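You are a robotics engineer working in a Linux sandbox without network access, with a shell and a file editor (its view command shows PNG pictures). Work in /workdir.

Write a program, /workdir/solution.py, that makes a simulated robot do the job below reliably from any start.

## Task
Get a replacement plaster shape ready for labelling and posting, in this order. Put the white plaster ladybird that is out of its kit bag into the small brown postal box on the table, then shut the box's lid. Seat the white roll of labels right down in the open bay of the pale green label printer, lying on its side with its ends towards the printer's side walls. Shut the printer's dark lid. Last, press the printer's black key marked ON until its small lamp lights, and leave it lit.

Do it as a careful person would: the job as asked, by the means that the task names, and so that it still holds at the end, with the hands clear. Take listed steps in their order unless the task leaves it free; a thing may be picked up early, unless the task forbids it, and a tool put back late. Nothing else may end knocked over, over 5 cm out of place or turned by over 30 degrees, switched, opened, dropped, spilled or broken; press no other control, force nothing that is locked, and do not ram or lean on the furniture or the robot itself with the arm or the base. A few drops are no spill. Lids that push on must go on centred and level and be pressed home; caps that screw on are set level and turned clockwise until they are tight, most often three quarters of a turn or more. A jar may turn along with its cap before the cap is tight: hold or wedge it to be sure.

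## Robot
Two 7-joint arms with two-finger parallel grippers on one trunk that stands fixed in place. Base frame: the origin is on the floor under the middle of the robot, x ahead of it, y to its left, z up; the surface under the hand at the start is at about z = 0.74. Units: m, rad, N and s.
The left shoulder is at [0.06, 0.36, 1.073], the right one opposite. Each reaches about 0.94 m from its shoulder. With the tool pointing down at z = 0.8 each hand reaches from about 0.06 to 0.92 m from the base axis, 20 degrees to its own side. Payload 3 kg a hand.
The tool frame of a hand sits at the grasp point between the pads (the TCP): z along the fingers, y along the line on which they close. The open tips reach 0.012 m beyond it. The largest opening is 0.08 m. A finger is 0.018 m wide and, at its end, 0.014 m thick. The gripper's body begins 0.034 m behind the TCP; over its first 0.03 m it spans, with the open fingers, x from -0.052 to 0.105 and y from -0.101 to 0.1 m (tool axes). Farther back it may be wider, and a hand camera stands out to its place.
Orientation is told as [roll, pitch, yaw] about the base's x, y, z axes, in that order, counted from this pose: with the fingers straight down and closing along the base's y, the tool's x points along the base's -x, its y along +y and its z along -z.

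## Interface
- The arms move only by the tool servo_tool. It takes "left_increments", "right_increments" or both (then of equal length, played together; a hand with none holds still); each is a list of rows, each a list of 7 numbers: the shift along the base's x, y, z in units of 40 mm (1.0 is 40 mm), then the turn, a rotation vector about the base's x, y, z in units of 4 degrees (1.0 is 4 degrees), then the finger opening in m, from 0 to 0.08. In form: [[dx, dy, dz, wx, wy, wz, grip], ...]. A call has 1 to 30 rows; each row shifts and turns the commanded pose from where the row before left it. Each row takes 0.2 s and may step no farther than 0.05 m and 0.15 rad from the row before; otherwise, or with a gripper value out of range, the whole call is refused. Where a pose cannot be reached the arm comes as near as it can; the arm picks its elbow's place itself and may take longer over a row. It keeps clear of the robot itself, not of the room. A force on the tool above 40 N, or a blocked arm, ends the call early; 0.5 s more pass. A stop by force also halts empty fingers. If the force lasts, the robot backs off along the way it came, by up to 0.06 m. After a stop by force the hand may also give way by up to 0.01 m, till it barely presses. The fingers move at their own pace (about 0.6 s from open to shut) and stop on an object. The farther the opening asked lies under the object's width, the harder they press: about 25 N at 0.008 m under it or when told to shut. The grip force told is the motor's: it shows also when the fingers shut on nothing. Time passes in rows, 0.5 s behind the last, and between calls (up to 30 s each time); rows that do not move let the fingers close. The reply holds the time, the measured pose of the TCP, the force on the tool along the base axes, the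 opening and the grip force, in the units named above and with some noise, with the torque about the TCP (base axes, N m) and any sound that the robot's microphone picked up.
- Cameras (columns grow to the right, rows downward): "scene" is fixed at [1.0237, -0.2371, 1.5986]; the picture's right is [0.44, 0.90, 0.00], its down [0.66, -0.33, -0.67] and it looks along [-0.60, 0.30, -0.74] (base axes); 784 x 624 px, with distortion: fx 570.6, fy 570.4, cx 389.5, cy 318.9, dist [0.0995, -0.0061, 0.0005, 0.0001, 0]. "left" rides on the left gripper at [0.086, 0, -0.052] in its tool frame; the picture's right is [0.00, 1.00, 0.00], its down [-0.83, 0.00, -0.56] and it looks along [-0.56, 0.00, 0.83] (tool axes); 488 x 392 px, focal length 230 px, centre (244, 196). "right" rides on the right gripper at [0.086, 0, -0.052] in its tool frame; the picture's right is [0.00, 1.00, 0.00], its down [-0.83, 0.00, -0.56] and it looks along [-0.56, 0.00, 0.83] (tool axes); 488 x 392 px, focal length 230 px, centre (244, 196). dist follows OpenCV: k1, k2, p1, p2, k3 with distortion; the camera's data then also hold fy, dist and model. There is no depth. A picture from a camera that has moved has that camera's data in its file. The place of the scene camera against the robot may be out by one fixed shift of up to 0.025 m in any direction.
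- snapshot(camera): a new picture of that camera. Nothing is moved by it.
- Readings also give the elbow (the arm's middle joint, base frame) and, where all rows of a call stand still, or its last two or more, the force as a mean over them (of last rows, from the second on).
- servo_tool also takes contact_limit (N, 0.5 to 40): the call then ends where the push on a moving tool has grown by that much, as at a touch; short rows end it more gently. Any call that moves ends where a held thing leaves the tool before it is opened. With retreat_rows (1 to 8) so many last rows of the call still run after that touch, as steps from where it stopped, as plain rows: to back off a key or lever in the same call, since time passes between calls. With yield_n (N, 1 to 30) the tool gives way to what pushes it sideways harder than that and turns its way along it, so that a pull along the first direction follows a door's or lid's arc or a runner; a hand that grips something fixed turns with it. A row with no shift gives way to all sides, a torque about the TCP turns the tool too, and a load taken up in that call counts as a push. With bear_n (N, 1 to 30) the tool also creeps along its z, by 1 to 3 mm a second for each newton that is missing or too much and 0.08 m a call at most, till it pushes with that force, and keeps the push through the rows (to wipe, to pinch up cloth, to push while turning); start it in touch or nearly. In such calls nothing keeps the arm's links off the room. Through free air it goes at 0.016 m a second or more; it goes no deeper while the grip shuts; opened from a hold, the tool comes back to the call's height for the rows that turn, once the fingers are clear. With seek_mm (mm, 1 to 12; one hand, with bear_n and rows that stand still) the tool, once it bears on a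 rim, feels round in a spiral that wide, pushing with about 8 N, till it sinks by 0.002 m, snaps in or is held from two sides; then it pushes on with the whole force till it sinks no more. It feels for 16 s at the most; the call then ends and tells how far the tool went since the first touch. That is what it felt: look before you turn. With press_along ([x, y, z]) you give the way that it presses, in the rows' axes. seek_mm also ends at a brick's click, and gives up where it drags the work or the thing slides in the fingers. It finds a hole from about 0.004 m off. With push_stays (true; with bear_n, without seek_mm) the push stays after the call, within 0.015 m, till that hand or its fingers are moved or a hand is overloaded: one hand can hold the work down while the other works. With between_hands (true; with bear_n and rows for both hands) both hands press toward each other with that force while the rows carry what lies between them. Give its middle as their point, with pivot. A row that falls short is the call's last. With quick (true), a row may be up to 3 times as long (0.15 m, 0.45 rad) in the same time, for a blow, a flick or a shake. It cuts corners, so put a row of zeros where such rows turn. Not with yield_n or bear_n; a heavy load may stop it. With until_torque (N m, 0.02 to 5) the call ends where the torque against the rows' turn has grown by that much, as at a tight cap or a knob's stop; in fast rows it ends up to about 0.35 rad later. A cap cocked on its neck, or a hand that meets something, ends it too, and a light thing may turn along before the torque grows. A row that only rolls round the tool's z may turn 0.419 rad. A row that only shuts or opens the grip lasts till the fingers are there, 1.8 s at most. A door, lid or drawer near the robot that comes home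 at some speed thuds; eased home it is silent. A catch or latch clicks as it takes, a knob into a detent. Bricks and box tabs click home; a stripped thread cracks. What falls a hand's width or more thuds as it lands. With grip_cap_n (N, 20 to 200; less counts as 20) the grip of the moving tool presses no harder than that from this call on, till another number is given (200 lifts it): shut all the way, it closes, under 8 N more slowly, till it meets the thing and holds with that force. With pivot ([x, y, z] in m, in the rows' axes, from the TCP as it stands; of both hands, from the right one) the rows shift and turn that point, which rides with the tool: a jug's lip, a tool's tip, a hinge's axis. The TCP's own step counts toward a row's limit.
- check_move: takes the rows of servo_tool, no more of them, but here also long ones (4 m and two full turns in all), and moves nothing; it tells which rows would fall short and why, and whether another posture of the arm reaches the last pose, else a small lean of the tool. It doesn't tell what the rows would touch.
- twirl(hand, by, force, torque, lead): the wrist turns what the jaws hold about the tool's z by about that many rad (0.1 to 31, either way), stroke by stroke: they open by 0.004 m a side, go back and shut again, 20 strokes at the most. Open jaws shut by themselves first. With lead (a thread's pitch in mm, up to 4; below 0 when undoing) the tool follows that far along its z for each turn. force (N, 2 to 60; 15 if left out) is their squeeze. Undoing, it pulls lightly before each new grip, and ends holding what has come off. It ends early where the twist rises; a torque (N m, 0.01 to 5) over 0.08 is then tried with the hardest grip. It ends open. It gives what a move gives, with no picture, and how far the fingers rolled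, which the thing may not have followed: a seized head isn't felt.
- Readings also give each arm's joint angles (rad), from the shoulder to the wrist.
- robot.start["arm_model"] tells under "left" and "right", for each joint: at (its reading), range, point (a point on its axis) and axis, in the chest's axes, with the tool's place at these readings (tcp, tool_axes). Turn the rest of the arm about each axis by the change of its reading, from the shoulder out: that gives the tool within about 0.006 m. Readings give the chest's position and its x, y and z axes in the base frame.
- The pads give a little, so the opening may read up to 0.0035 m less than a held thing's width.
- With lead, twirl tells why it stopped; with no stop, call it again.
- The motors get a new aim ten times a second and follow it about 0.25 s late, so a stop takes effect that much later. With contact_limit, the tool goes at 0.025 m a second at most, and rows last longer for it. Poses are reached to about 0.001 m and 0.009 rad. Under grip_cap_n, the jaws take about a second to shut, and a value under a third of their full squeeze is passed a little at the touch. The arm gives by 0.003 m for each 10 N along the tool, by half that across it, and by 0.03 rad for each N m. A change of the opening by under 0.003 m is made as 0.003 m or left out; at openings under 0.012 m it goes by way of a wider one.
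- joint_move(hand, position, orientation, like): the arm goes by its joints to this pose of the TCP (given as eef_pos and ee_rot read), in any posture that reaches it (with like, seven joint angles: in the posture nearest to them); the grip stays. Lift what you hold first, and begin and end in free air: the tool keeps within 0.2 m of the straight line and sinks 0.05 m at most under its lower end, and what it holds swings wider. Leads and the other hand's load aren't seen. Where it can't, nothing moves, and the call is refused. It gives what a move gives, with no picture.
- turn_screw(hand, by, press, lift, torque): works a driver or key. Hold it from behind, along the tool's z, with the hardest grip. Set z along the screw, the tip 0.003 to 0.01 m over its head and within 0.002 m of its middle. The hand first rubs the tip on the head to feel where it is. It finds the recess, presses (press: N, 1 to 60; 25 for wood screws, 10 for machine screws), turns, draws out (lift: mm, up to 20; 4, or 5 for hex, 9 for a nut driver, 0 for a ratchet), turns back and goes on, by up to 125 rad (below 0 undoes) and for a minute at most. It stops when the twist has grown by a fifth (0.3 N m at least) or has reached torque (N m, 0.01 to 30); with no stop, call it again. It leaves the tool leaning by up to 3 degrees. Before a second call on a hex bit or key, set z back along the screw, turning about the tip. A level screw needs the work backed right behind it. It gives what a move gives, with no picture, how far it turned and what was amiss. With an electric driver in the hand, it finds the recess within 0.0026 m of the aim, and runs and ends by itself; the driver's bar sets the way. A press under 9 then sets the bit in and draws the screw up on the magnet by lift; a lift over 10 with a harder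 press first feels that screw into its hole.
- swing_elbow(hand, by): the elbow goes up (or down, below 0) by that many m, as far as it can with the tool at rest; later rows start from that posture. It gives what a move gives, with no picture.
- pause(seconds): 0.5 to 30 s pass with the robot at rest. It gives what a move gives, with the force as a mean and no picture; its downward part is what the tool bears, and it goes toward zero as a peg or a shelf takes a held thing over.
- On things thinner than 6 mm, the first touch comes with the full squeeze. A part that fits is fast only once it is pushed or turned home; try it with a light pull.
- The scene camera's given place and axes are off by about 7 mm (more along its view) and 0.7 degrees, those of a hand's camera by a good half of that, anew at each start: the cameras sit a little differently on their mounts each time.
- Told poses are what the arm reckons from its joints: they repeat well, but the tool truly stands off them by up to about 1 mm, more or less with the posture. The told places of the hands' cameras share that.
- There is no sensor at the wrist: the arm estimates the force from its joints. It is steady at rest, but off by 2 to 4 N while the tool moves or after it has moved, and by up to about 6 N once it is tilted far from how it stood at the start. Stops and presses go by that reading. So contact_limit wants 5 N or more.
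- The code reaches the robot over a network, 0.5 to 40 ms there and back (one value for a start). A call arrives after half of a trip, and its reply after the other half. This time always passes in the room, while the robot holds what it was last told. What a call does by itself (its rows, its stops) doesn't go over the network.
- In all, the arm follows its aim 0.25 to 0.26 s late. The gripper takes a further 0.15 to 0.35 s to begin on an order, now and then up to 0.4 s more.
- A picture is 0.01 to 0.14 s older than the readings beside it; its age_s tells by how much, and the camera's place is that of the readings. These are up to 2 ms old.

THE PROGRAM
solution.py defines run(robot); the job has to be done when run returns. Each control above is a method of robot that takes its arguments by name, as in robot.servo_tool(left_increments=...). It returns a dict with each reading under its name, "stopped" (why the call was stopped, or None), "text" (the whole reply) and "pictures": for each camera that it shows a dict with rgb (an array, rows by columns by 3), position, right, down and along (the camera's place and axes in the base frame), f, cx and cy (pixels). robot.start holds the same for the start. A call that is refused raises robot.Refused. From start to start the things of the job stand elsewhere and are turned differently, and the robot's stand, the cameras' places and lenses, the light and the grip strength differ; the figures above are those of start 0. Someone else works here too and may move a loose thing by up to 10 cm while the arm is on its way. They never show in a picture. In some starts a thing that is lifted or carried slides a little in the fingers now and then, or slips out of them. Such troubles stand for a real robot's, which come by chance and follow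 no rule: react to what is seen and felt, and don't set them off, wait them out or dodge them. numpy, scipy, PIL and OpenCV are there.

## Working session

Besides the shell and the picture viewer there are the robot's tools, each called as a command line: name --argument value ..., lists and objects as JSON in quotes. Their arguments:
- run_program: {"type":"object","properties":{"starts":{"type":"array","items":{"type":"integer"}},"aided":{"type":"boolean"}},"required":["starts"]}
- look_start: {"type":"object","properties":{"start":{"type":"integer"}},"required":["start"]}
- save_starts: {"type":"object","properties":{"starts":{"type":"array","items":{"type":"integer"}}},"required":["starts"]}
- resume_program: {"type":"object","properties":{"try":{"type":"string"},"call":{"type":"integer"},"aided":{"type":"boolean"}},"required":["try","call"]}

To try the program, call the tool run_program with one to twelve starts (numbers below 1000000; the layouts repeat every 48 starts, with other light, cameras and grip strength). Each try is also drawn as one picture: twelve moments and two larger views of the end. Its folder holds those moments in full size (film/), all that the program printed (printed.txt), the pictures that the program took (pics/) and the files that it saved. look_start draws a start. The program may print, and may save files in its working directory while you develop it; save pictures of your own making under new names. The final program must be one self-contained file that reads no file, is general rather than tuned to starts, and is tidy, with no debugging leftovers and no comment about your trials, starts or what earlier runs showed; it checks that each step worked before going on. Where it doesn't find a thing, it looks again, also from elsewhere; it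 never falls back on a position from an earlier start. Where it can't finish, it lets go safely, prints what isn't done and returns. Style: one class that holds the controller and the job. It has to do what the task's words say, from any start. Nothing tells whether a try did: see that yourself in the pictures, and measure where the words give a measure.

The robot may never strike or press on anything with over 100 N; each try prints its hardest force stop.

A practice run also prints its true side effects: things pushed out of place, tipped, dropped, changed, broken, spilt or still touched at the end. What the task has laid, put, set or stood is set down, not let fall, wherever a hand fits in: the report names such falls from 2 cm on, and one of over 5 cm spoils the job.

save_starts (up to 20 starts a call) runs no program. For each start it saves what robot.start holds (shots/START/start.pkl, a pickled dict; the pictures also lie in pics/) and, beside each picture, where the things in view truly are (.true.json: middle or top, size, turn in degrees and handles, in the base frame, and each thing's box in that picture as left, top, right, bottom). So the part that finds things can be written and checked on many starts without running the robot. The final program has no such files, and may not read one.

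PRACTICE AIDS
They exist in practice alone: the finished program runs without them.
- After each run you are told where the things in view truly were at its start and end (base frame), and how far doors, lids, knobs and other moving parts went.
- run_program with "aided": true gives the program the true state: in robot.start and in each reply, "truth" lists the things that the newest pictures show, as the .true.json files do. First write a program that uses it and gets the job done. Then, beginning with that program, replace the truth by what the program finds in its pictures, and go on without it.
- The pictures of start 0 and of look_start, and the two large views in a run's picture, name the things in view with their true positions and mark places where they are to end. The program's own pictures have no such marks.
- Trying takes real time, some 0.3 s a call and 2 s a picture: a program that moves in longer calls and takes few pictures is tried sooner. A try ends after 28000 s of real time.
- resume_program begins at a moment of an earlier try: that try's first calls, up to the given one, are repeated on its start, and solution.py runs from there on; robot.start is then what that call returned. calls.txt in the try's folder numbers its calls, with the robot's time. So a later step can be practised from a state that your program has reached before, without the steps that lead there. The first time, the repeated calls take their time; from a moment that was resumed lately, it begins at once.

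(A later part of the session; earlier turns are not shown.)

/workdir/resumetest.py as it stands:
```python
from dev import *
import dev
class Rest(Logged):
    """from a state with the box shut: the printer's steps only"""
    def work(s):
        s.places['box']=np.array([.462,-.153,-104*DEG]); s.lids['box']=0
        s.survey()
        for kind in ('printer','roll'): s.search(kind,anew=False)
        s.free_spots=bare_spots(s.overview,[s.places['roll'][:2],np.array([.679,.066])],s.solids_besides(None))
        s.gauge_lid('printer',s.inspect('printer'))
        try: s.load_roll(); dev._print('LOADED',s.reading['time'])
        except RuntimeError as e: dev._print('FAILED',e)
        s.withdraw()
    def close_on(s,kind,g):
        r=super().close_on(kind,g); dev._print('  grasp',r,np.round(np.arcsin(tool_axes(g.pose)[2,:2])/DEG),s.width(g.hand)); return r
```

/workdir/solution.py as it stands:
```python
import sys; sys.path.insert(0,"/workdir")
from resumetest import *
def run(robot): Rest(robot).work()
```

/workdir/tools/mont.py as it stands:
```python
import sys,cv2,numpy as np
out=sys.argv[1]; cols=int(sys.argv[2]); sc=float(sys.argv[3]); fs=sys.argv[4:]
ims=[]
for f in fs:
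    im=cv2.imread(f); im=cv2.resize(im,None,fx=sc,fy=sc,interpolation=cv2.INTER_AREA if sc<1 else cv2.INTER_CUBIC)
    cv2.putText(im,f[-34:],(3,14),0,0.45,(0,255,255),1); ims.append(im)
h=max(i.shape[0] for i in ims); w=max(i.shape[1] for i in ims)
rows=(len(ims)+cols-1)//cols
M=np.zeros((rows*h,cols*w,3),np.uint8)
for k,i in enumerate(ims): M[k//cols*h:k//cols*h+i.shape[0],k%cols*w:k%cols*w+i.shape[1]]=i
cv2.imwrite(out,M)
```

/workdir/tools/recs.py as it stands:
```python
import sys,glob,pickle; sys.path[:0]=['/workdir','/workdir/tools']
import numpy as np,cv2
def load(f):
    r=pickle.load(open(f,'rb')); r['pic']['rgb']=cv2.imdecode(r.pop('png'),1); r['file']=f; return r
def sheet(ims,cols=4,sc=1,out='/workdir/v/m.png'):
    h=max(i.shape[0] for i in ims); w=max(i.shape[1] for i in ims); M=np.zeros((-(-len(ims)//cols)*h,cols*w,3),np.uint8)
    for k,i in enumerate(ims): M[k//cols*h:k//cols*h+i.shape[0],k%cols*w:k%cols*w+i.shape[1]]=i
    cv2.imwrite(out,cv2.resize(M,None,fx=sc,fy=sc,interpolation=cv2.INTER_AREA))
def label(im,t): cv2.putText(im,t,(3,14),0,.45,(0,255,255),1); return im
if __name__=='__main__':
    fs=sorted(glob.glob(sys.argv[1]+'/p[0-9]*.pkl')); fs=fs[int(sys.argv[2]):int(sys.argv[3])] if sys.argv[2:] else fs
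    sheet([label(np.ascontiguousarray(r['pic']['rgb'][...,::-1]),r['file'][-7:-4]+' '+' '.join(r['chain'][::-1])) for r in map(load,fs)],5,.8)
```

View /workdir/runs/030_start322/film.png

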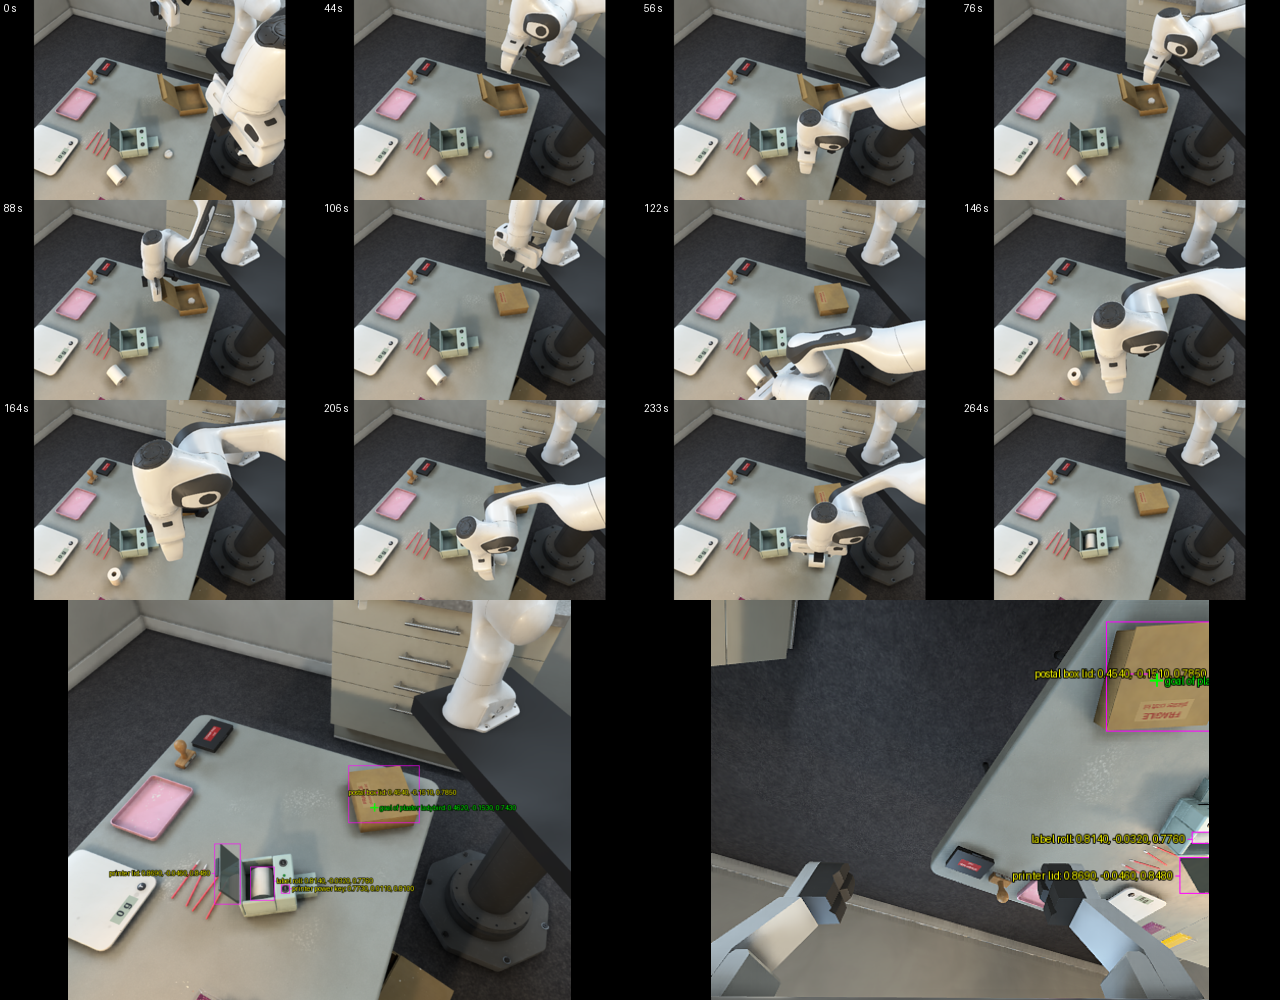

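```bash
cd /workdir && cp job.py solution.py && cp job.py cand_v3.py && cat runs/030_start322/log.txt | cut -c1-200 && OMP_NUM_THREADS=1 python3 tools/recs.py runs/030_start322 5 15
```

```text
.find p0 t164 printer search 0.87 [ 0.818 -0.034  4.459] err 1.9 moved 0
.find p1 t164 printer search 0.90 [ 0.819 -0.034  4.457] err 1.9 moved 0
.find p2 t164 printer search 0.87 [ 0.816 -0.03   4.446] err 3.1 moved 0
.find p3 t164 printer search 0.89 [ 0.817 -0.031  4.44 ] err 1.4 moved 0
.find p0 t164 roll search 0.55 [ 0.303 -0.034  0.006] err 618.6 moved 0
.find p1 t164 roll search 0.71 [0.92  0.083 0.621] err 40.8 moved 0
.find p2 t164 roll search 0.72 [ 0.926  0.076 -0.098] err 18.5 moved 0
.find p3 t164 roll search 0.99 [0.91 0.08 0.   0.  ] err 42.6 moved 0
.find p4 t182 printer watch/inspect 1.17 [ 0.817 -0.031  4.447] err 1.5 moved 3
  find p5 t184 roll watch/inspect/load_roll 1.24 [0.911 0.08  0.    0.   ] err 42.6 moved 1
  move_roll [0.911 0.08  0.    0.   ]
  find p6 t188 roll watch/recheck/pick None  err 0.0 moved 0
  find p7 t190 roll watch/inspect/recheck 1.24 [0.91 0.08 0.   0.  ] err 42.6 moved 1
.find p8 t197 roll has_moved/close_on/pick None  err 0.0 moved 0
.held roll 0.0480 None
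  grasp True [-42.  -7.] 0.0480
.route roll 0.1s [[0.904, 0.085, 0.857], [0.75, 0.145, 0.857], [0.68, 0.1, 0.857], [0.68, 0.1, 0.813]]
.held roll 0.0480 None
.held roll 0.0480 None
.held roll 0.0480 None
touch t209 ['set_down'] -0.0020 None
.held roll 0.0679 None
  find p9 t213 roll watch/inspect/load_roll 0.99 [0.666 0.114 2.68 ] err 1.2 moved 15
.find p10 t214 roll watch/inspect/load_roll 1.24 [0.666 0.113 2.679] err 0.9 moved 0
.find p11 t218 roll watch/recheck/pick 1.24 [0.666 0.114 2.684] err 1.8 moved 1
.find p12 t222 roll has_moved/close_on/pick 1.18 [0.666 0.114 2.684] err 1.5 moved 0
.held roll 0.0536 stopped in row 2 (left hand): the held thing left the tool; the commanded pose is now the measured one
  STOP t226 ['close_on', 'pick'] stopped in row 2 (left hand): the held thing left the tool; the commanded pose is now the measured one [ 0.666  0.114  0.806  1.11  -0.004  0.003] 0.0536
  grasp True [ 0. -0.] 0.0536
.route roll 0.1s [[0.666, 0.114, 0.842], [0.793, 0.131, 0.861], [0.829, 0.07, 0.885], [0.803, -0.027, 0.885]]
.held roll 0.0000 stopped in row 1 (left hand): the held thing left the tool; the commanded pose is now the measured one
  STOP t226 ['travel', 'carry'] stopped in row 1 (left hand): the held thing left the tool; the commanded pose is now the measured one [ 0.666  0.114  0.812  1.11  -0.004  0.002] 0.0000
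  travel short t226 ['carry', 'set_into'] left [ 0.803 -0.027  0.885 -0.265 -0.114 -0.421] [-0.137  0.14  -0.073  1.375  0.11   0.423] [0.504, 0.682, -0.126, 1.791, 0.136, 0.677, 1.41]
The roll slipped out of the fingers.
.find p13 t229 roll watch/inspect/load_roll 1.24 [0.666 0.113 2.675] err 1.3 moved 1
.find p14 t233 roll watch/recheck/pick 1.24 [0.666 0.113 2.687] err 1.7 moved 1
.find p15 t237 roll has_moved/close_on/pick 1.17 [0.666 0.113 2.686] err 1.5 moved 0
.held roll 0.0635 None
  grasp True [0. 0.] 0.0635
.route roll 0.5s [[0.665, 0.113, 0.887], [0.829, 0.07, 0.887], [0.803, -0.027, 0.887], [0.803, -0.027, 0.885]]
.held roll 0.0635 None
.find p16 t248 printer watch/recheck/set_into 1.00 [ 0.818 -0.031  4.443] err 0.6 moved 1
.held roll 0.0635 None
.held roll 0.0635 None
.held roll 0.0635 stopped in row 9 (left hand): the force on the tool changed by as much as was asked; the commanded pose now lies on the row's line, as far along as the tool got
touch t254 ['set_into'] 0.0003 None
.held roll 0.0635 None
.held roll 0.0744 None
.find p17 t260 roll watch/inspect/load_roll 0.97 [ 0.815 -0.031  4.433] err 1.7 moved 3
LOADED 260.1000
```

View /workdir/v/m.png

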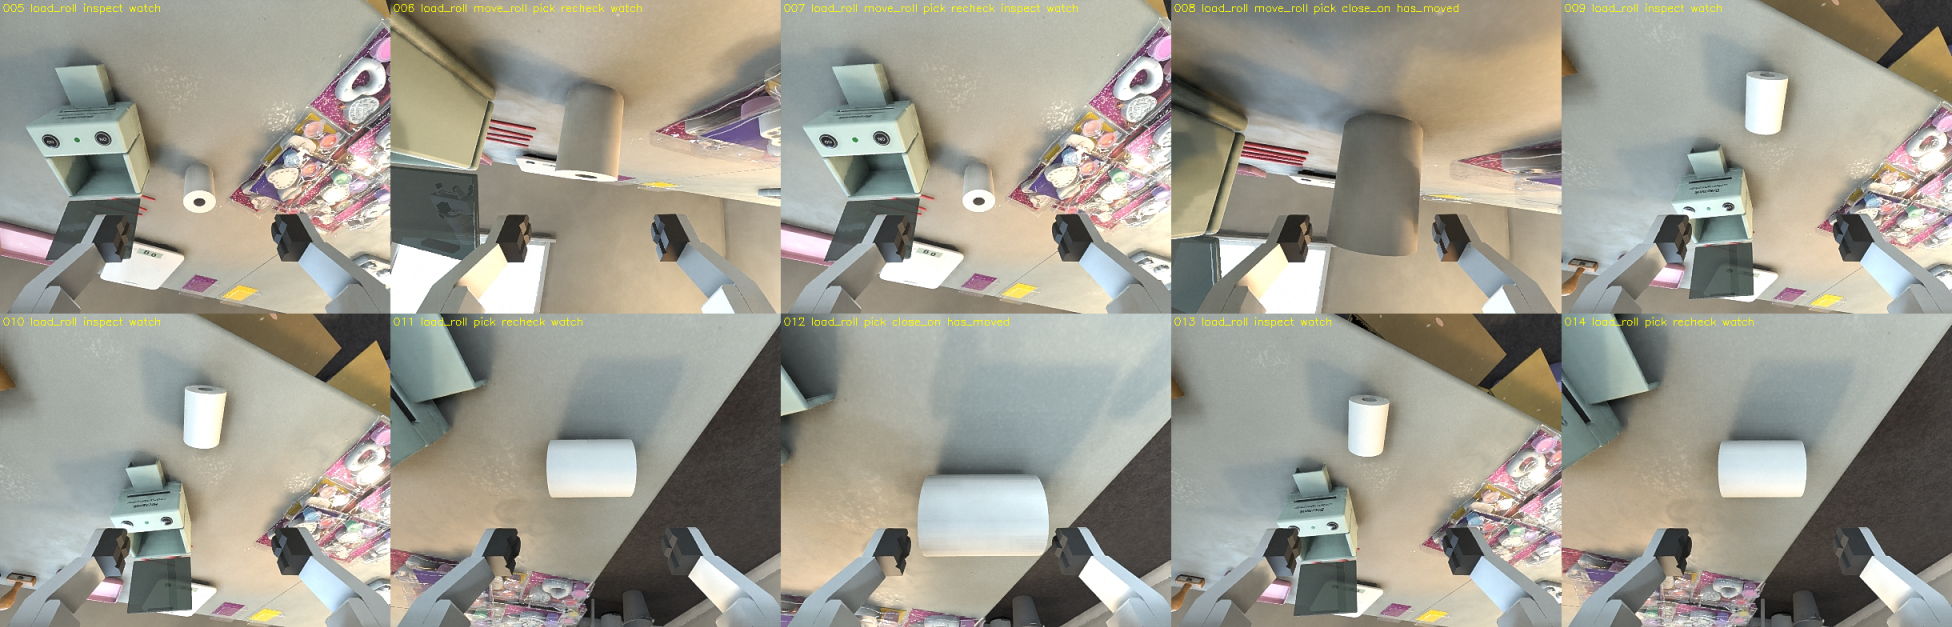

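run_program --starts '[324,325,326,327,328,329,330,331,332,333,334,335]'

```text
start 324: the program ran to its end; ended at 190 s after 95 calls; force stops 0; side effects: none; picture: runs/031_start324/film.png
truly, at the start (base frame, m): plaster ladybird middle [0.713, 0.336, 0.746], turned -108.0 degrees; postal box top [0.473, -0.094, 0.743], turned -141.0 degrees; postal box lid middle [0.546, -0.183, 0.845], turned to 130.0 degrees (shut 0.0, open 130.0); label roll middle [0.821, 0.114, 0.764], turned -67.0 degrees; label roll bay top [0.689, 0.032, 0.752], turned -28.0 degrees; printer lid middle [0.714, 0.078, 0.848], turned to 110.0 degrees (shut 0.0, open 110.0); printer power key middle [0.637, -0.002, 0.81], slid to -0.0 (shut 0.0, open 0.002); postal box middle [0.473, -0.094, 0.762], turned -141.0 degrees; printer print key middle [0.689, -0.031, 0.81], slid to -0.0 (shut 0.0, open 0.002); label printer middle [0.67, -0.004, 0.775], turned -28.0 degrees; pink paint lid middle [0.759, 0.443, 0.756], turned to -0.0 degrees (shut 0.0, open 150.0)
truly, at the end (base frame, m): postal box top [0.472, -0.091, 0.743], turned -141.0 degrees; postal box lid middle [0.466, -0.085, 0.785], turned to -0.0 degrees (shut 0.0, open 130.0); printer lid middle [0.69, 0.032, 0.813], turned to -0.0 degrees (shut 0.0, open 110.0); printer power key middle [0.637, -0.002, 0.81], slid to -0.0 (shut 0.0, open 0.002)
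truly, parts that move: postal box lid turns from 0 (shut) to 130 (open) degrees: 130 at the start, -0 to 130 on the way, -0 at the end; printer lid turns from 0 (shut) to 110 (open) degrees: 110 at the start, -0 to 110 on the way, -0 at the end; printer power key slides from 0 (shut) to 2 (open) mm: -0 at the start, -0 to 1.1 on the way, -0 at the end; printer print key slides from 0 (shut) to 2 (open) mm: -0 at the start, -0 to -0 on the way, -0 at the end; pink paint lid turns from 0 (shut) to 150 (open) degrees: -0 at the start, -0 to -0 on the way, -0 at the end; blue paint lid turns from 0 (shut) to 150 (open) degrees: -0 at the start, -0 to -0 on the way, -0 at the end; kitchen scale tare button slides from 0 (shut) to 2 (open) mm: -0 at the start, -0 to -0 on the way, -0 at the end; self-seal flap turns from 0 (shut) to 165 (open) degrees: 0 at the start, 0 to 0 on the way, 0 at the end
Done: find the things
Done: put the ladybird into the box
Done: shut the box
Done: seat the roll in the printer
Done: shut the printer
Done: switch the printer on

start 325: the program ran to its end; ended at 203 s after 96 calls; force stops 0; side effects: none; picture: runs/031_start325/film.png
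truly, at the start (base frame, m): plaster ladybird middle [0.857, 0.215, 0.746], turned -48.0 degrees; postal box top [0.491, -0.221, 0.743], turned -45.0 degrees; postal box lid middle [0.572, -0.139, 0.845], turned to 130.0 degrees (shut 0.0, open 130.0); label roll middle [0.743, 0.007, 0.764], turned -119.0 degrees; printer lid middle [0.784, -0.277, 0.848], turned to 110.0 degrees (shut 0.0, open 110.0); printer power key middle [0.768, -0.167, 0.81], slid to -0.0 (shut 0.0, open 0.002); printer print key middle [0.713, -0.191, 0.81], slid to -0.0 (shut 0.0, open 0.002); postal box middle [0.491, -0.221, 0.762], turned -45.0 degrees; label printer middle [0.746, -0.191, 0.775], turned -156.0 degrees; ink pad lid middle [0.832, -0.521, 0.755], turned to -0.0 degrees (shut 0.0, open 165.0); ink pad middle [0.834, -0.523, 0.747], turned -135.0 degrees
truly, at the end (base frame, m): postal box top [0.491, -0.221, 0.743], turned -45.0 degrees; postal box lid middle [0.485, -0.227, 0.785], turned to -0.0 degrees (shut 0.0, open 130.0); label roll middle [0.764, -0.234, 0.776], turned -156.0 degrees; printer lid middle [0.763, -0.23, 0.813], turned to -0.0 degrees (shut 0.0, open 110.0); printer power key middle [0.768, -0.167, 0.81], slid to -0.0 (shut 0.0, open 0.002)
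truly, parts that move: postal box lid turns from 0 (shut) to 130 (open) degrees: 130 at the start, -0 to 130 on the way, -0 at the end; printer lid turns from 0 (shut) to 110 (open) degrees: 110 at the start, -0 to 110 on the way, -0 at the end; printer power key slides from 0 (shut) to 2 (open) mm: -0 at the start, -0 to 1.3 on the way, -0 at the end; printer print key slides from 0 (shut) to 2 (open) mm: -0 at the start, -0 to -0 on the way, -0 at the end; ink pad lid turns from 0 (shut) to 165 (open) degrees: -0 at the start, -0 to -0 on the way, -0 at the end; blue paint lid turns from 0 (shut) to 150 (open) degrees: -0 at the start, -0 to -0 on the way, -0 at the end; peach paint lid turns from 0 (shut) to 150 (open) degrees: -0 at the start, -0 to -0 on the way, -0 at the end; pink paint lid turns from 0 (shut) to 150 (open) degrees: -0 at the start, -0 to -0 on the way, -0 at the end
Done: find the things
Done: put the ladybird into the box
Done: shut the box
Done: seat the roll in the printer
Done: shut the printer
Done: switch the printer on

start 326: the program ran to its end; ended at 194 s after 96 calls; force stops 0; side effects: none; picture: runs/031_start326/film.png
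truly, at the start (base frame, m): plaster ladybird middle [0.588, 0.169, 0.746], turned 81.0 degrees; postal box top [0.422, -0.037, 0.743], turned -67.0 degrees; postal box lid middle [0.528, 0.008, 0.845], turned to 130.0 degrees (shut 0.0, open 130.0); label roll middle [0.611, 0.048, 0.764], turned -147.0 degrees; label roll bay top [0.739, -0.121, 0.752], turned -142.0 degrees; printer lid middle [0.771, -0.162, 0.848], turned to 110.0 degrees (shut 0.0, open 110.0); printer power key middle [0.728, -0.059, 0.81], slid to -0.0 (shut 0.0, open 0.002); printer print key middle [0.681, -0.096, 0.81], slid to -0.0 (shut 0.0, open 0.002); postal box middle [0.422, -0.037, 0.762], turned -67.0 degrees; label printer middle [0.713, -0.088, 0.775], turned -142.0 degrees; peach paint lid middle [0.836, 0.366, 0.756], turned to -0.0 degrees (shut 0.0, open 150.0); pink paint lid middle [0.759, 0.443, 0.756], turned to -0.0 degrees (shut 0.0, open 150.0); crimson and blue paint strip middle [0.88, 0.342, 0.766], turned -138.0 degrees; large dotted plaster heart middle [0.899, 0.316, 0.765], turned -134.0 degrees; self-seal flap middle [0.834, 0.392, 0.749], turned to 0.0 degrees (shut 0.0, open 165.0); plaster heart ring middle [0.795, 0.426, 0.747], turned -134.0 degrees
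truly, at the end (base frame, m): postal box lid middle [0.414, -0.041, 0.785], turned to -0.0 degrees (shut 0.0, open 130.0); label roll middle [0.734, -0.115, 0.776], turned -142.0 degrees; printer lid middle [0.739, -0.121, 0.813], turned to -0.0 degrees (shut 0.0, open 110.0); printer power key middle [0.728, -0.059, 0.81], slid to -0.0 (shut 0.0, open 0.002)
truly, parts that move: postal box lid turns from 0 (shut) to 130 (open) degrees: 130 at the start, -0 to 130 on the way, -0 at the end; printer lid turns from 0 (shut) to 110 (open) degrees: 110 at the start, -0 to 110 on the way, -0 at the end; printer power key slides from 0 (shut) to 2 (open) mm: -0 at the start, -0 to 1.3 on the way, -0 at the end; printer print key slides from 0 (shut) to 2 (open) mm: -0 at the start, -0 to -0 on the way, -0 at the end; peach paint lid turns from 0 (shut) to 150 (open) degrees: -0 at the start, -0 to -0 on the way, -0 at the end; pink paint lid turns from 0 (shut) to 150 (open) degrees: -0 at the start, -0 to -0 on the way, -0 at the end; self-seal flap turns from 0 (shut) to 165 (open) degrees: 0 at the start, 0 to 0 on the way, 0 at the end; kitchen scale tare button slides from 0 (shut) to 2 (open) mm: -0 at the start, -0 to -0 on the way, -0 at the end
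Done: find the things
Done: put the ladybird into the box
Done: shut the box
Done: seat the roll in the printer
Done: shut the printer
Done: switch the printer on

start 327: the program ran to its end; ended at 219 s after 105 calls; force stops 0; side effects: none; picture: runs/031_start327/film.png
truly, at the start (base frame, m): plaster ladybird middle [0.577, 0.032, 0.746], turned -14.0 degrees; postal box top [0.412, -0.092, 0.743], turned 159.0 degrees; postal box lid middle [0.371, -0.2, 0.845], turned to 130.0 degrees (shut 0.0, open 130.0); label roll middle [0.795, -0.008, 0.764], turned -144.0 degrees; label roll bay top [0.707, -0.164, 0.752], turned 76.0 degrees; printer lid middle [0.656, -0.151, 0.848], turned to 110.0 degrees (shut 0.0, open 110.0); printer power key middle [0.753, -0.206, 0.81], slid to -0.0 (shut 0.0, open 0.002); printer print key middle [0.767, -0.148, 0.81], slid to -0.0 (shut 0.0, open 0.002); label printer middle [0.747, -0.174, 0.775], turned 76.0 degrees; postal box middle [0.412, -0.092, 0.762], turned 159.0 degrees; ink pad lid middle [0.797, -0.486, 0.755], turned to -0.0 degrees (shut 0.0, open 165.0); ink pad middle [0.799, -0.488, 0.747], turned -135.0 degrees
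truly, at the end (base frame, m): plaster ladybird middle [0.408, -0.097, 0.75], turned -175.0 degrees; postal box top [0.412, -0.09, 0.743], turned 159.0 degrees; postal box lid middle [0.415, -0.082, 0.785], turned to -0.0 degrees (shut 0.0, open 130.0); label roll middle [0.713, -0.165, 0.776], turned 76.0 degrees; label roll bay top [0.707, -0.164, 0.752], turned 76.0 degrees; printer lid middle [0.707, -0.164, 0.813], turned to -0.0 degrees (shut 0.0, open 110.0); printer power key middle [0.753, -0.206, 0.81], slid to -0.0 (shut 0.0, open 0.002)
truly, parts that move: postal box lid turns from 0 (shut) to 130 (open) degrees: 130 at the start, -0 to 130 on the way, -0 at the end; printer lid turns from 0 (shut) to 110 (open) degrees: 110 at the start, -0 to 110 on the way, -0 at the end; printer power key slides from 0 (shut) to 2 (open) mm: -0 at the start, -0 to 1.2 on the way, -0 at the end; printer print key slides from 0 (shut) to 2 (open) mm: -0 at the start, -0 to -0 on the way, -0 at the end; ink pad lid turns from 0 (shut) to 165 (open) degrees: -0 at the start, -0 to -0 on the way, -0 at the end; blue paint lid turns from 0 (shut) to 150 (open) degrees: -0 at the start, -0 to -0 on the way, -0 at the end; peach paint lid turns from 0 (shut) to 150 (open) degrees: -0 at the start, -0 to -0 on the way, -0 at the end; crimson paint lid turns from 0 (shut) to 150 (open) degrees: -0 at the start, -0 to -0 on the way, -0 at the end
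Done: find the things
Done: put the ladybird into the box
Done: shut the box
Done: seat the roll in the printer
Done: shut the printer
Done: switch the printer on

start 328: the program ran to its end; ended at 213 s after 98 calls; force stops 0; side effects: none; picture: runs/031_start328/film.png
truly, at the start (base frame, m): plaster ladybird middle [0.796, -0.003, 0.746], turned -65.0 degrees; postal box top [0.547, -0.191, 0.743], turned 41.0 degrees; postal box lid middle [0.472, -0.103, 0.845], turned to 130.0 degrees (shut 0.0, open 130.0); label roll middle [0.826, -0.126, 0.764], turned -175.0 degrees; label roll bay top [0.632, -0.022, 0.752], turned -150.0 degrees; printer lid middle [0.658, -0.067, 0.848], turned to 110.0 degrees (shut 0.0, open 110.0); printer power key middle [0.631, 0.041, 0.81], slid to -0.0 (shut 0.0, open 0.002); printer print key middle [0.579, 0.011, 0.81], slid to -0.0 (shut 0.0, open 0.002); label printer middle [0.611, 0.014, 0.775], turned -150.0 degrees; postal box middle [0.547, -0.191, 0.762], turned 41.0 degrees
truly, at the end (base frame, m): plaster ladybird middle [0.55, -0.195, 0.75], turned -101.0 degrees; postal box top [0.549, -0.192, 0.743], turned 41.0 degrees; postal box lid middle [0.555, -0.198, 0.785], turned to -0.0 degrees (shut 0.0, open 130.0); label roll middle [0.631, -0.016, 0.776], turned 30.0 degrees; label roll bay top [0.632, -0.022, 0.752], turned -150.0 degrees; printer lid middle [0.632, -0.022, 0.813], turned to -0.0 degrees (shut 0.0, open 110.0); printer power key middle [0.631, 0.041, 0.81], slid to -0.0 (shut 0.0, open 0.002)
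truly, parts that move: postal box lid turns from 0 (shut) to 130 (open) degrees: 130 at the start, -0 to 130 on the way, -0 at the end; printer lid turns from 0 (shut) to 110 (open) degrees: 110 at the start, -0 to 110 on the way, -0 at the end; printer power key slides from 0 (shut) to 2 (open) mm: -0 at the start, -0 to 1.3 on the way, -0 at the end; printer print key slides from 0 (shut) to 2 (open) mm: -0 at the start, -0 to -0 on the way, -0 at the end; blue paint lid turns from 0 (shut) to 150 (open) degrees: -0 at the start, -0 to -0 on the way, -0 at the end; peach paint lid turns from 0 (shut) to 150 (open) degrees: -0 at the start, -0 to -0 on the way, -0 at the end; pink paint lid turns from 0 (shut) to 150 (open) degrees: -0 at the start, -0 to -0 on the way, -0 at the end; self-seal flap turns from 0 (shut) to 165 (open) degrees: 0 at the start, 0 to 0 on the way, 0 at the end
Done: find the things
Done: put the ladybird into the box
Done: shut the box
Done: seat the roll in the printer
Done: shut the printer
Done: switch the printer on

start 329: the program ran to its end; ended at 174 s after 75 calls; force stops 0; side effects: none; picture: runs/031_start329/film.png
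truly, at the start (base frame, m): plaster ladybird middle [0.676, 0.175, 0.746], turned 166.0 degrees; postal box top [0.482, -0.072, 0.743], turned 48.0 degrees; postal box lid middle [0.397, 0.006, 0.845], turned to 130.0 degrees (shut 0.0, open 130.0); label roll middle [0.873, -0.081, 0.764], turned 48.0 degrees; label roll bay top [0.71, -0.139, 0.752], turned -135.0 degrees; printer lid middle [0.747, -0.176, 0.848], turned to 110.0 degrees (shut 0.0, open 110.0); printer power key middle [0.692, -0.078, 0.81], slid to -0.0 (shut 0.0, open 0.002); pink paint lid middle [0.83, 0.372, 0.756], turned to -0.0 degrees (shut 0.0, open 150.0); blue paint lid middle [0.937, 0.26, 0.774], turned to -0.0 degrees (shut 0.0, open 150.0); peach paint lid middle [0.907, 0.296, 0.756], turned to -0.0 degrees (shut 0.0, open 150.0); plaster heart ring middle [0.866, 0.355, 0.747], turned -134.0 degrees; red and pink paint strip middle [0.845, 0.383, 0.748], turned -142.0 degrees; ring painting kit middle [0.87, 0.361, 0.749], turned -137.0 degrees; printer print key middle [0.65, -0.121, 0.81], slid to -0.0 (shut 0.0, open 0.002); red paint lid middle [0.859, 0.395, 0.756], turned to -0.0 degrees (shut 0.0, open 150.0); self-seal flap middle [0.905, 0.321, 0.749], turned to 0.0 degrees (shut 0.0, open 165.0)
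truly, at the end (base frame, m): postal box top [0.483, -0.073, 0.743], turned 48.0 degrees; postal box lid middle [0.489, -0.078, 0.785], turned to -0.0 degrees (shut 0.0, open 130.0); label roll middle [0.914, -0.125, 0.764], turned -76.0 degrees; printer lid middle [0.747, -0.176, 0.848], turned to 110.0 degrees (shut 0.0, open 110.0); printer power key middle [0.692, -0.078, 0.81], slid to -0.0 (shut 0.0, open 0.002)
truly, parts that move: postal box lid turns from 0 (shut) to 130 (open) degrees: 130 at the start, -0 to 130 on the way, -0 at the end; printer lid turns from 0 (shut) to 110 (open) degrees: 110 at the start, 110 to 110 on the way, 110 at the end; printer power key slides from 0 (shut) to 2 (open) mm: -0 at the start, -0 to -0 on the way, -0 at the end; pink paint lid turns from 0 (shut) to 150 (open) degrees: -0 at the start, -0 to -0 on the way, -0 at the end; blue paint lid turns from 0 (shut) to 150 (open) degrees: -0 at the start, -0 to -0 on the way, -0 at the end; peach paint lid turns from 0 (shut) to 150 (open) degrees: -0 at the start, -0 to -0 on the way, -0 at the end; printer print key slides from 0 (shut) to 2 (open) mm: -0 at the start, -0 to -0 on the way, -0 at the end; red paint lid turns from 0 (shut) to 150 (open) degrees: -0 at the start, -0 to -0 on the way, -0 at the end
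Done: find the things
Done: put the ladybird into the box
Done: shut the box
The roll slipped out of the fingers.
Stopped: no hand can get at the roll where it lies. Not done: seat the roll in the printer; shut the printer; switch the printer on.

start 330: the program ran to its end; ended at 197 s after 94 calls; force stops 0; side effects: none; picture: runs/031_start330/film.png
truly, at the start (base frame, m): plaster ladybird middle [0.613, 0.188, 0.746], turned -166.0 degrees; postal box top [0.443, -0.142, 0.743], turned 122.0 degrees; postal box lid middle [0.346, -0.203, 0.845], turned to 130.0 degrees (shut 0.0, open 130.0); label roll middle [0.745, -0.122, 0.764], turned 6.0 degrees; label roll bay top [0.561, 0.037, 0.752], turned 10.0 degrees; printer lid middle [0.552, 0.089, 0.848], turned to 110.0 degrees (shut 0.0, open 110.0); printer power key middle [0.541, -0.023, 0.81], slid to -0.0 (shut 0.0, open 0.002); postal box middle [0.443, -0.142, 0.762], turned 122.0 degrees; printer print key middle [0.6, -0.012, 0.81], slid to -0.0 (shut 0.0, open 0.002); label printer middle [0.568, -0.004, 0.775], turned 10.0 degrees
truly, at the end (base frame, m): postal box top [0.444, -0.142, 0.743], turned 122.0 degrees; postal box lid middle [0.451, -0.138, 0.785], turned to -0.0 degrees (shut 0.0, open 130.0); label roll middle [0.561, 0.04, 0.776], turned 10.0 degrees; label roll bay top [0.561, 0.037, 0.752], turned 10.0 degrees; printer lid middle [0.561, 0.037, 0.813], turned to -0.0 degrees (shut 0.0, open 110.0); printer power key middle [0.541, -0.023, 0.81], slid to -0.0 (shut 0.0, open 0.002)
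truly, parts that move: postal box lid turns from 0 (shut) to 130 (open) degrees: 130 at the start, -0 to 130 on the way, -0 at the end; printer lid turns from 0 (shut) to 110 (open) degrees: 110 at the start, -0 to 110 on the way, -0 at the end; printer power key slides from 0 (shut) to 2 (open) mm: -0 at the start, -0 to 1.2 on the way, -0 at the end; printer print key slides from 0 (shut) to 2 (open) mm: -0 at the start, -0 to -0 on the way, -0 at the end; kitchen scale tare button slides from 0 (shut) to 2 (open) mm: -0 at the start, -0 to -0 on the way, -0 at the end; self-seal flap turns from 0 (shut) to 165 (open) degrees: 0 at the start, 0 to 0 on the way, 0 at the end; pink paint lid turns from 0 (shut) to 150 (open) degrees: -0 at the start, -0 to -0 on the way, -0 at the end; peach paint lid turns from 0 (shut) to 150 (open) degrees: -0 at the start, -0 to -0 on the way, -0 at the end
Done: find the things
Done: put the ladybird into the box
Done: shut the box
Done: seat the roll in the printer
Done: shut the printer
Done: switch the printer on

start 331: the program ran to its end; ended at 222 s after 117 calls; force stops 0; side effects: none; picture: runs/031_start331/film.png
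truly, at the start (base frame, m): plaster ladybird middle [0.564, 0.251, 0.746], turned 172.0 degrees; postal box top [0.343, -0.046, 0.743], turned -160.0 degrees; postal box lid middle [0.383, -0.154, 0.845], turned to 130.0 degrees (shut 0.0, open 130.0); label roll middle [0.752, 0.21, 0.764], turned 93.0 degrees; label roll bay top [0.692, -0.033, 0.752], turned -152.0 degrees; printer lid middle [0.716, -0.08, 0.848], turned to 110.0 degrees (shut 0.0, open 110.0); printer power key middle [0.693, 0.029, 0.81], slid to -0.0 (shut 0.0, open 0.002); printer print key middle [0.64, 0.001, 0.81], slid to -0.0 (shut 0.0, open 0.002); label printer middle [0.673, 0.003, 0.775], turned -152.0 degrees; postal box middle [0.343, -0.046, 0.762], turned -160.0 degrees
truly, at the end (base frame, m): postal box lid middle [0.339, -0.034, 0.785], turned to -0.0 degrees (shut 0.0, open 130.0); label roll middle [0.693, -0.036, 0.776], turned 28.0 degrees; label roll bay top [0.692, -0.033, 0.752], turned -152.0 degrees; printer lid middle [0.692, -0.034, 0.813], turned to -0.0 degrees (shut 0.0, open 110.0); printer power key middle [0.693, 0.029, 0.81], slid to -0.0 (shut 0.0, open 0.002)
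truly, parts that move: postal box lid turns from 0 (shut) to 130 (open) degrees: 130 at the start, -0 to 130 on the way, -0 at the end; printer lid turns from 0 (shut) to 110 (open) degrees: 110 at the start, -0 to 110 on the way, -0 at the end; printer power key slides from 0 (shut) to 2 (open) mm: -0 at the start, -0 to 1.1 on the way, -0 at the end; printer print key slides from 0 (shut) to 2 (open) mm: -0 at the start, -0 to -0 on the way, -0 at the end; kitchen scale tare button slides from 0 (shut) to 2 (open) mm: -0 at the start, -0 to -0 on the way, -0 at the end; blue paint lid turns from 0 (shut) to 150 (open) degrees: -0 at the start, -0 to -0 on the way, -0 at the end; self-seal flap turns from 0 (shut) to 165 (open) degrees: 0 at the start, 0 to 0 on the way, 0 at the end; peach paint lid turns from 0 (shut) to 150 (open) degrees: -0 at the start, -0 to -0 on the way, -0 at the end
Done: find the things
Done: put the ladybird into the box
Done: shut the box
The roll slipped out of the fingers.
Done: seat the roll in the printer
Done: shut the printer
Done: switch the printer on

start 332: the program ran to its end; ended at 199 s after 93 calls; force stops 0; side effects: none; picture: runs/031_start332/film.png
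truly, at the start (base frame, m): plaster ladybird middle [0.703, 0.17, 0.746], turned 173.0 degrees; postal box top [0.456, -0.131, 0.743], turned 84.0 degrees; postal box lid middle [0.341, -0.119, 0.845], turned to 130.0 degrees (shut 0.0, open 130.0); label roll middle [0.763, 0.052, 0.764], turned -69.0 degrees; label roll bay top [0.8, -0.137, 0.752], turned 15.0 degrees; printer lid middle [0.786, -0.086, 0.848], turned to 110.0 degrees (shut 0.0, open 110.0); printer power key middle [0.785, -0.198, 0.81], slid to -0.0 (shut 0.0, open 0.002); pink paint lid middle [0.794, 0.337, 0.756], turned to -0.0 degrees (shut 0.0, open 150.0); printer print key middle [0.843, -0.182, 0.81], slid to -0.0 (shut 0.0, open 0.002); red and pink paint strip middle [0.809, 0.348, 0.748], turned -142.0 degrees; plaster heart ring middle [0.83, 0.32, 0.747], turned -134.0 degrees; red paint lid middle [0.823, 0.359, 0.756], turned to -0.0 degrees (shut 0.0, open 150.0); ring painting kit middle [0.834, 0.326, 0.749], turned -137.0 degrees; postal box middle [0.456, -0.131, 0.762], turned 84.0 degrees; label printer middle [0.81, -0.177, 0.775], turned 15.0 degrees; peach paint lid middle [0.872, 0.26, 0.756], turned to -0.0 degrees (shut 0.0, open 150.0)
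truly, at the end (base frame, m): postal box top [0.457, -0.132, 0.743], turned 84.0 degrees; postal box lid middle [0.465, -0.132, 0.785], turned to -0.0 degrees (shut 0.0, open 130.0); label roll middle [0.801, -0.135, 0.776], turned 15.0 degrees; label roll bay top [0.8, -0.137, 0.752], turned 15.0 degrees; printer lid middle [0.8, -0.136, 0.813], turned to -0.0 degrees (shut 0.0, open 110.0); printer power key middle [0.785, -0.198, 0.81], slid to -0.0 (shut 0.0, open 0.002)
truly, parts that move: postal box lid turns from 0 (shut) to 130 (open) degrees: 130 at the start, -0 to 130 on the way, -0 at the end; printer lid turns from 0 (shut) to 110 (open) degrees: 110 at the start, -0 to 110 on the way, -0 at the end; printer power key slides from 0 (shut) to 2 (open) mm: -0 at the start, -0 to 1.2 on the way, -0 at the end; pink paint lid turns from 0 (shut) to 150 (open) degrees: -0 at the start, -0 to -0 on the way, -0 at the end; printer print key slides from 0 (shut) to 2 (open) mm: -0 at the start, -0 to -0 on the way, -0 at the end; red paint lid turns from 0 (shut) to 150 (open) degrees: -0 at the start, -0 to -0 on the way, -0 at the end; peach paint lid turns from 0 (shut) to 150 (open) degrees: -0 at the start, -0 to -0 on the way, -0 at the end; ink pad lid turns from 0 (shut) to 165 (open) degrees: -0 at the start, -0 to -0 on the way, -0 at the end
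Done: find the things
Done: put the ladybird into the box
Done: shut the box
Done: seat the roll in the printer
Done: shut the printer
Done: switch the printer on

start 333: the program ran to its end; ended at 228 s after 111 calls; force stops 0; side effects: none; picture: runs/031_start333/film.png
truly, at the start (base frame, m): plaster ladybird middle [0.819, 0.045, 0.746], turned -57.0 degrees; postal box top [0.481, -0.167, 0.743], turned 10.0 degrees; postal box lid middle [0.461, -0.053, 0.845], turned to 130.0 degrees (shut 0.0, open 130.0); label roll middle [0.856, -0.1, 0.764], turned -161.0 degrees; label roll bay top [0.61, 0.043, 0.752], turned 8.0 degrees; printer lid middle [0.602, 0.095, 0.848], turned to 110.0 degrees (shut 0.0, open 110.0); printer power key middle [0.587, -0.016, 0.81], slid to -0.0 (shut 0.0, open 0.002); printer print key middle [0.647, -0.008, 0.81], slid to -0.0 (shut 0.0, open 0.002); label printer middle [0.615, 0.001, 0.775], turned 8.0 degrees; blue paint lid middle [0.902, 0.295, 0.774], turned to -0.0 degrees (shut 0.0, open 150.0); peach paint lid middle [0.872, 0.331, 0.756], turned to -0.0 degrees (shut 0.0, open 150.0); plaster heart ring middle [0.83, 0.391, 0.747], turned -134.0 degrees; self-seal flap middle [0.869, 0.357, 0.749], turned to 0.0 degrees (shut 0.0, open 165.0); crimson and blue paint strip middle [0.915, 0.307, 0.766], turned -138.0 degrees; ring painting kit middle [0.834, 0.397, 0.749], turned -137.0 degrees; red and pink paint strip middle [0.809, 0.418, 0.748], turned -142.0 degrees
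truly, at the end (base frame, m): postal box top [0.481, -0.168, 0.743], turned 10.0 degrees; postal box lid middle [0.483, -0.176, 0.785], turned to -0.0 degrees (shut 0.0, open 130.0); label roll middle [0.609, 0.049, 0.776], turned 8.0 degrees; label roll bay top [0.61, 0.043, 0.752], turned 8.0 degrees; printer lid middle [0.61, 0.043, 0.813], turned to -0.0 degrees (shut 0.0, open 110.0); printer power key middle [0.587, -0.016, 0.81], slid to -0.0 (shut 0.0, open 0.002)
truly, parts that move: postal box lid turns from 0 (shut) to 130 (open) degrees: 130 at the start, -0 to 130 on the way, -0 at the end; printer lid turns from 0 (shut) to 110 (open) degrees: 110 at the start, -0 to 110 on the way, -0 at the end; printer power key slides from 0 (shut) to 2 (open) mm: -0 at the start, -0 to 1.2 on the way, -0 at the end; printer print key slides from 0 (shut) to 2 (open) mm: -0 at the start, -0 to -0 on the way, -0 at the end; blue paint lid turns from 0 (shut) to 150 (open) degrees: -0 at the start, -0 to -0 on the way, -0 at the end; peach paint lid turns from 0 (shut) to 150 (open) degrees: -0 at the start, -0 to -0 on the way, -0 at the end; self-seal flap turns from 0 (shut) to 165 (open) degrees: 0 at the start, 0 to 0 on the way, 0 at the end; crimson paint lid turns from 0 (shut) to 150 (open) degrees: -0 at the start, -0 to -0 on the way, -0 at the end
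Done: find the things
Done: put the ladybird into the box
Done: shut the box
Done: seat the roll in the printer
Done: shut the printer
Done: switch the printer on

start 334: the program ran to its end; ended at 300 s after 155 calls; force stops 0; side effects: none; picture: runs/031_start334/film.png
truly, at the start (base frame, m): plaster ladybird middle [0.705, 0.311, 0.746], turned -75.0 degrees; postal box top [0.492, 0.028, 0.743], turned 61.0 degrees; postal box lid middle [0.391, 0.084, 0.845], turned to 130.0 degrees (shut 0.0, open 130.0); label roll middle [0.892, 0.084, 0.764], turned -158.0 degrees; printer lid middle [0.87, -0.191, 0.848], turned to 110.0 degrees (shut 0.0, open 110.0); printer power key middle [0.826, -0.088, 0.81], slid to -0.0 (shut 0.0, open 0.002); postal box middle [0.492, 0.028, 0.762], turned 61.0 degrees; printer print key middle [0.779, -0.126, 0.81], slid to -0.0 (shut 0.0, open 0.002); red and pink paint strip middle [0.809, 0.418, 0.748], turned -142.0 degrees; plaster heart ring middle [0.83, 0.391, 0.747], turned -134.0 degrees; ring painting kit middle [0.834, 0.397, 0.749], turned -137.0 degrees; peach paint lid middle [0.872, 0.331, 0.756], turned to -0.0 degrees (shut 0.0, open 150.0); blue paint lid middle [0.902, 0.295, 0.774], turned to -0.0 degrees (shut 0.0, open 150.0); self-seal flap middle [0.869, 0.357, 0.749], turned to 0.0 degrees (shut 0.0, open 165.0)
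truly, at the end (base frame, m): postal box lid middle [0.501, 0.023, 0.785], turned to -0.0 degrees (shut 0.0, open 130.0); label roll middle [0.831, -0.148, 0.776], turned -142.0 degrees; printer lid middle [0.835, -0.151, 0.813], turned to -0.0 degrees (shut 0.0, open 110.0); printer power key middle [0.825, -0.089, 0.81], slid to -0.0 (shut 0.0, open 0.002)
truly, parts that move: postal box lid turns from 0 (shut) to 130 (open) degrees: 130 at the start, -0 to 130 on the way, -0 at the end; printer lid turns from 0 (shut) to 110 (open) degrees: 110 at the start, -0 to 110 on the way, -0 at the end; printer power key slides from 0 (shut) to 2 (open) mm: -0 at the start, -0 to 1.3 on the way, -0 at the end; printer print key slides from 0 (shut) to 2 (open) mm: -0 at the start, -0 to -0 on the way, -0 at the end; peach paint lid turns from 0 (shut) to 150 (open) degrees: -0 at the start, -0 to -0 on the way, -0 at the end; blue paint lid turns from 0 (shut) to 150 (open) degrees: -0 at the start, -0 to -0 on the way, -0 at the end; self-seal flap turns from 0 (shut) to 165 (open) degrees: 0 at the start, 0 to 0 on the way, 0 at the end; crimson paint lid turns from 0 (shut) to 150 (open) degrees: -0 at the start, -0 to -0 on the way, -0 at the end
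Done: find the things
Done: put the ladybird into the box
Done: shut the box
The roll slipped out of the fingers.
The roll slipped out of the fingers.
The roll slipped out of the fingers.
Done: seat the roll in the printer
Done: shut the printer
Done: switch the printer on

start 335: the program ran to its end; ended at 173 s after 90 calls; force stops 0; side effects: none; picture: runs/031_start335/film.png
truly, at the start (base frame, m): plaster ladybird middle [0.836, 0.166, 0.746], turned 0.0 degrees; postal box top [0.491, -0.031, 0.743], turned 159.0 degrees; postal box lid middle [0.45, -0.139, 0.845], turned to 130.0 degrees (shut 0.0, open 130.0); label roll middle [0.778, 0.309, 0.764], turned 17.0 degrees; label roll bay top [0.585, 0.192, 0.752], turned 14.0 degrees; printer lid middle [0.572, 0.243, 0.848], turned to 110.0 degrees (shut 0.0, open 110.0); printer power key middle [0.568, 0.132, 0.81], slid to -0.0 (shut 0.0, open 0.002); postal box middle [0.491, -0.031, 0.762], turned 159.0 degrees; printer print key middle [0.627, 0.146, 0.81], slid to -0.0 (shut 0.0, open 0.002); label printer middle [0.594, 0.152, 0.775], turned 14.0 degrees
truly, at the end (base frame, m): postal box top [0.493, -0.028, 0.743], turned 159.0 degrees; postal box lid middle [0.496, -0.02, 0.785], turned to -0.0 degrees (shut 0.0, open 130.0); label roll middle [0.587, 0.188, 0.776], turned 13.0 degrees; printer lid middle [0.585, 0.192, 0.813], turned to -0.0 degrees (shut 0.0, open 110.0); printer power key middle [0.569, 0.132, 0.81], slid to -0.0 (shut 0.0, open 0.002)
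truly, parts that move: postal box lid turns from 0 (shut) to 130 (open) degrees: 130 at the start, -0 to 130 on the way, -0 at the end; printer lid turns from 0 (shut) to 110 (open) degrees: 110 at the start, -0 to 110 on the way, -0 at the end; printer power key slides from 0 (shut) to 2 (open) mm: -0 at the start, -0 to 1.1 on the way, -0 at the end; printer print key slides from 0 (shut) to 2 (open) mm: -0 at the start, -0 to -0 on the way, -0 at the end; ink pad lid turns from 0 (shut) to 165 (open) degrees: -0 at the start, -0 to -0 on the way, -0 at the end; blue paint lid turns from 0 (shut) to 150 (open) degrees: -0 at the start, -0 to -0 on the way, -0 at the end; peach paint lid turns from 0 (shut) to 150 (open) degrees: -0 at the start, -0 to -0 on the way, -0 at the end; self-seal flap turns from 0 (shut) to 165 (open) degrees: 0 at the start, 0 to 0 on the way, 0 at the end
Done: find the things
Done: put the ladybird into the box
Done: shut the box
Done: seat the roll in the printer
Done: shut the printer
Done: switch the printer on
```

```bash
cd /workdir; OMP_NUM_THREADS=1 OPENBLAS_NUM_THREADS=1 python3 tools/verify.py 031; cp v/m.png v/ver031.png; d=runs/031_start329; python3 tools/mont.py v/m.png 4 0.9 $(ls $d/pics/*.png | tail -8); tail -26 $d/calls.txt | tr '\n' ';'
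```

```text
50 116.2 s servo_tool;51 118.5 s servo_tool;52 120.8 s servo_tool;53 121.8 s servo_tool;54 124.5 s servo_tool;55 125.6 s servo_tool;56 127.3 s servo_tool;57 127.4 s snapshot;58 131.3 s servo_tool;59 135.4 s servo_tool;60 135.4 s snapshot;61 144.9 s servo_tool;62 146.4 s servo_tool;63 146.4 s snapshot;64 149.1 s servo_tool;65 150.6 s servo_tool;66 150.6 s snapshot;67 152.9 s servo_tool;68 153.9 s servo_tool;69 162.8 s servo_tool;70 164.1 s servo_tool;71 167.4 s servo_tool;72 167.5 s snapshot;73 169.1 s pause;74 169.1 s snapshot;75 174.0 s servo_tool;
```

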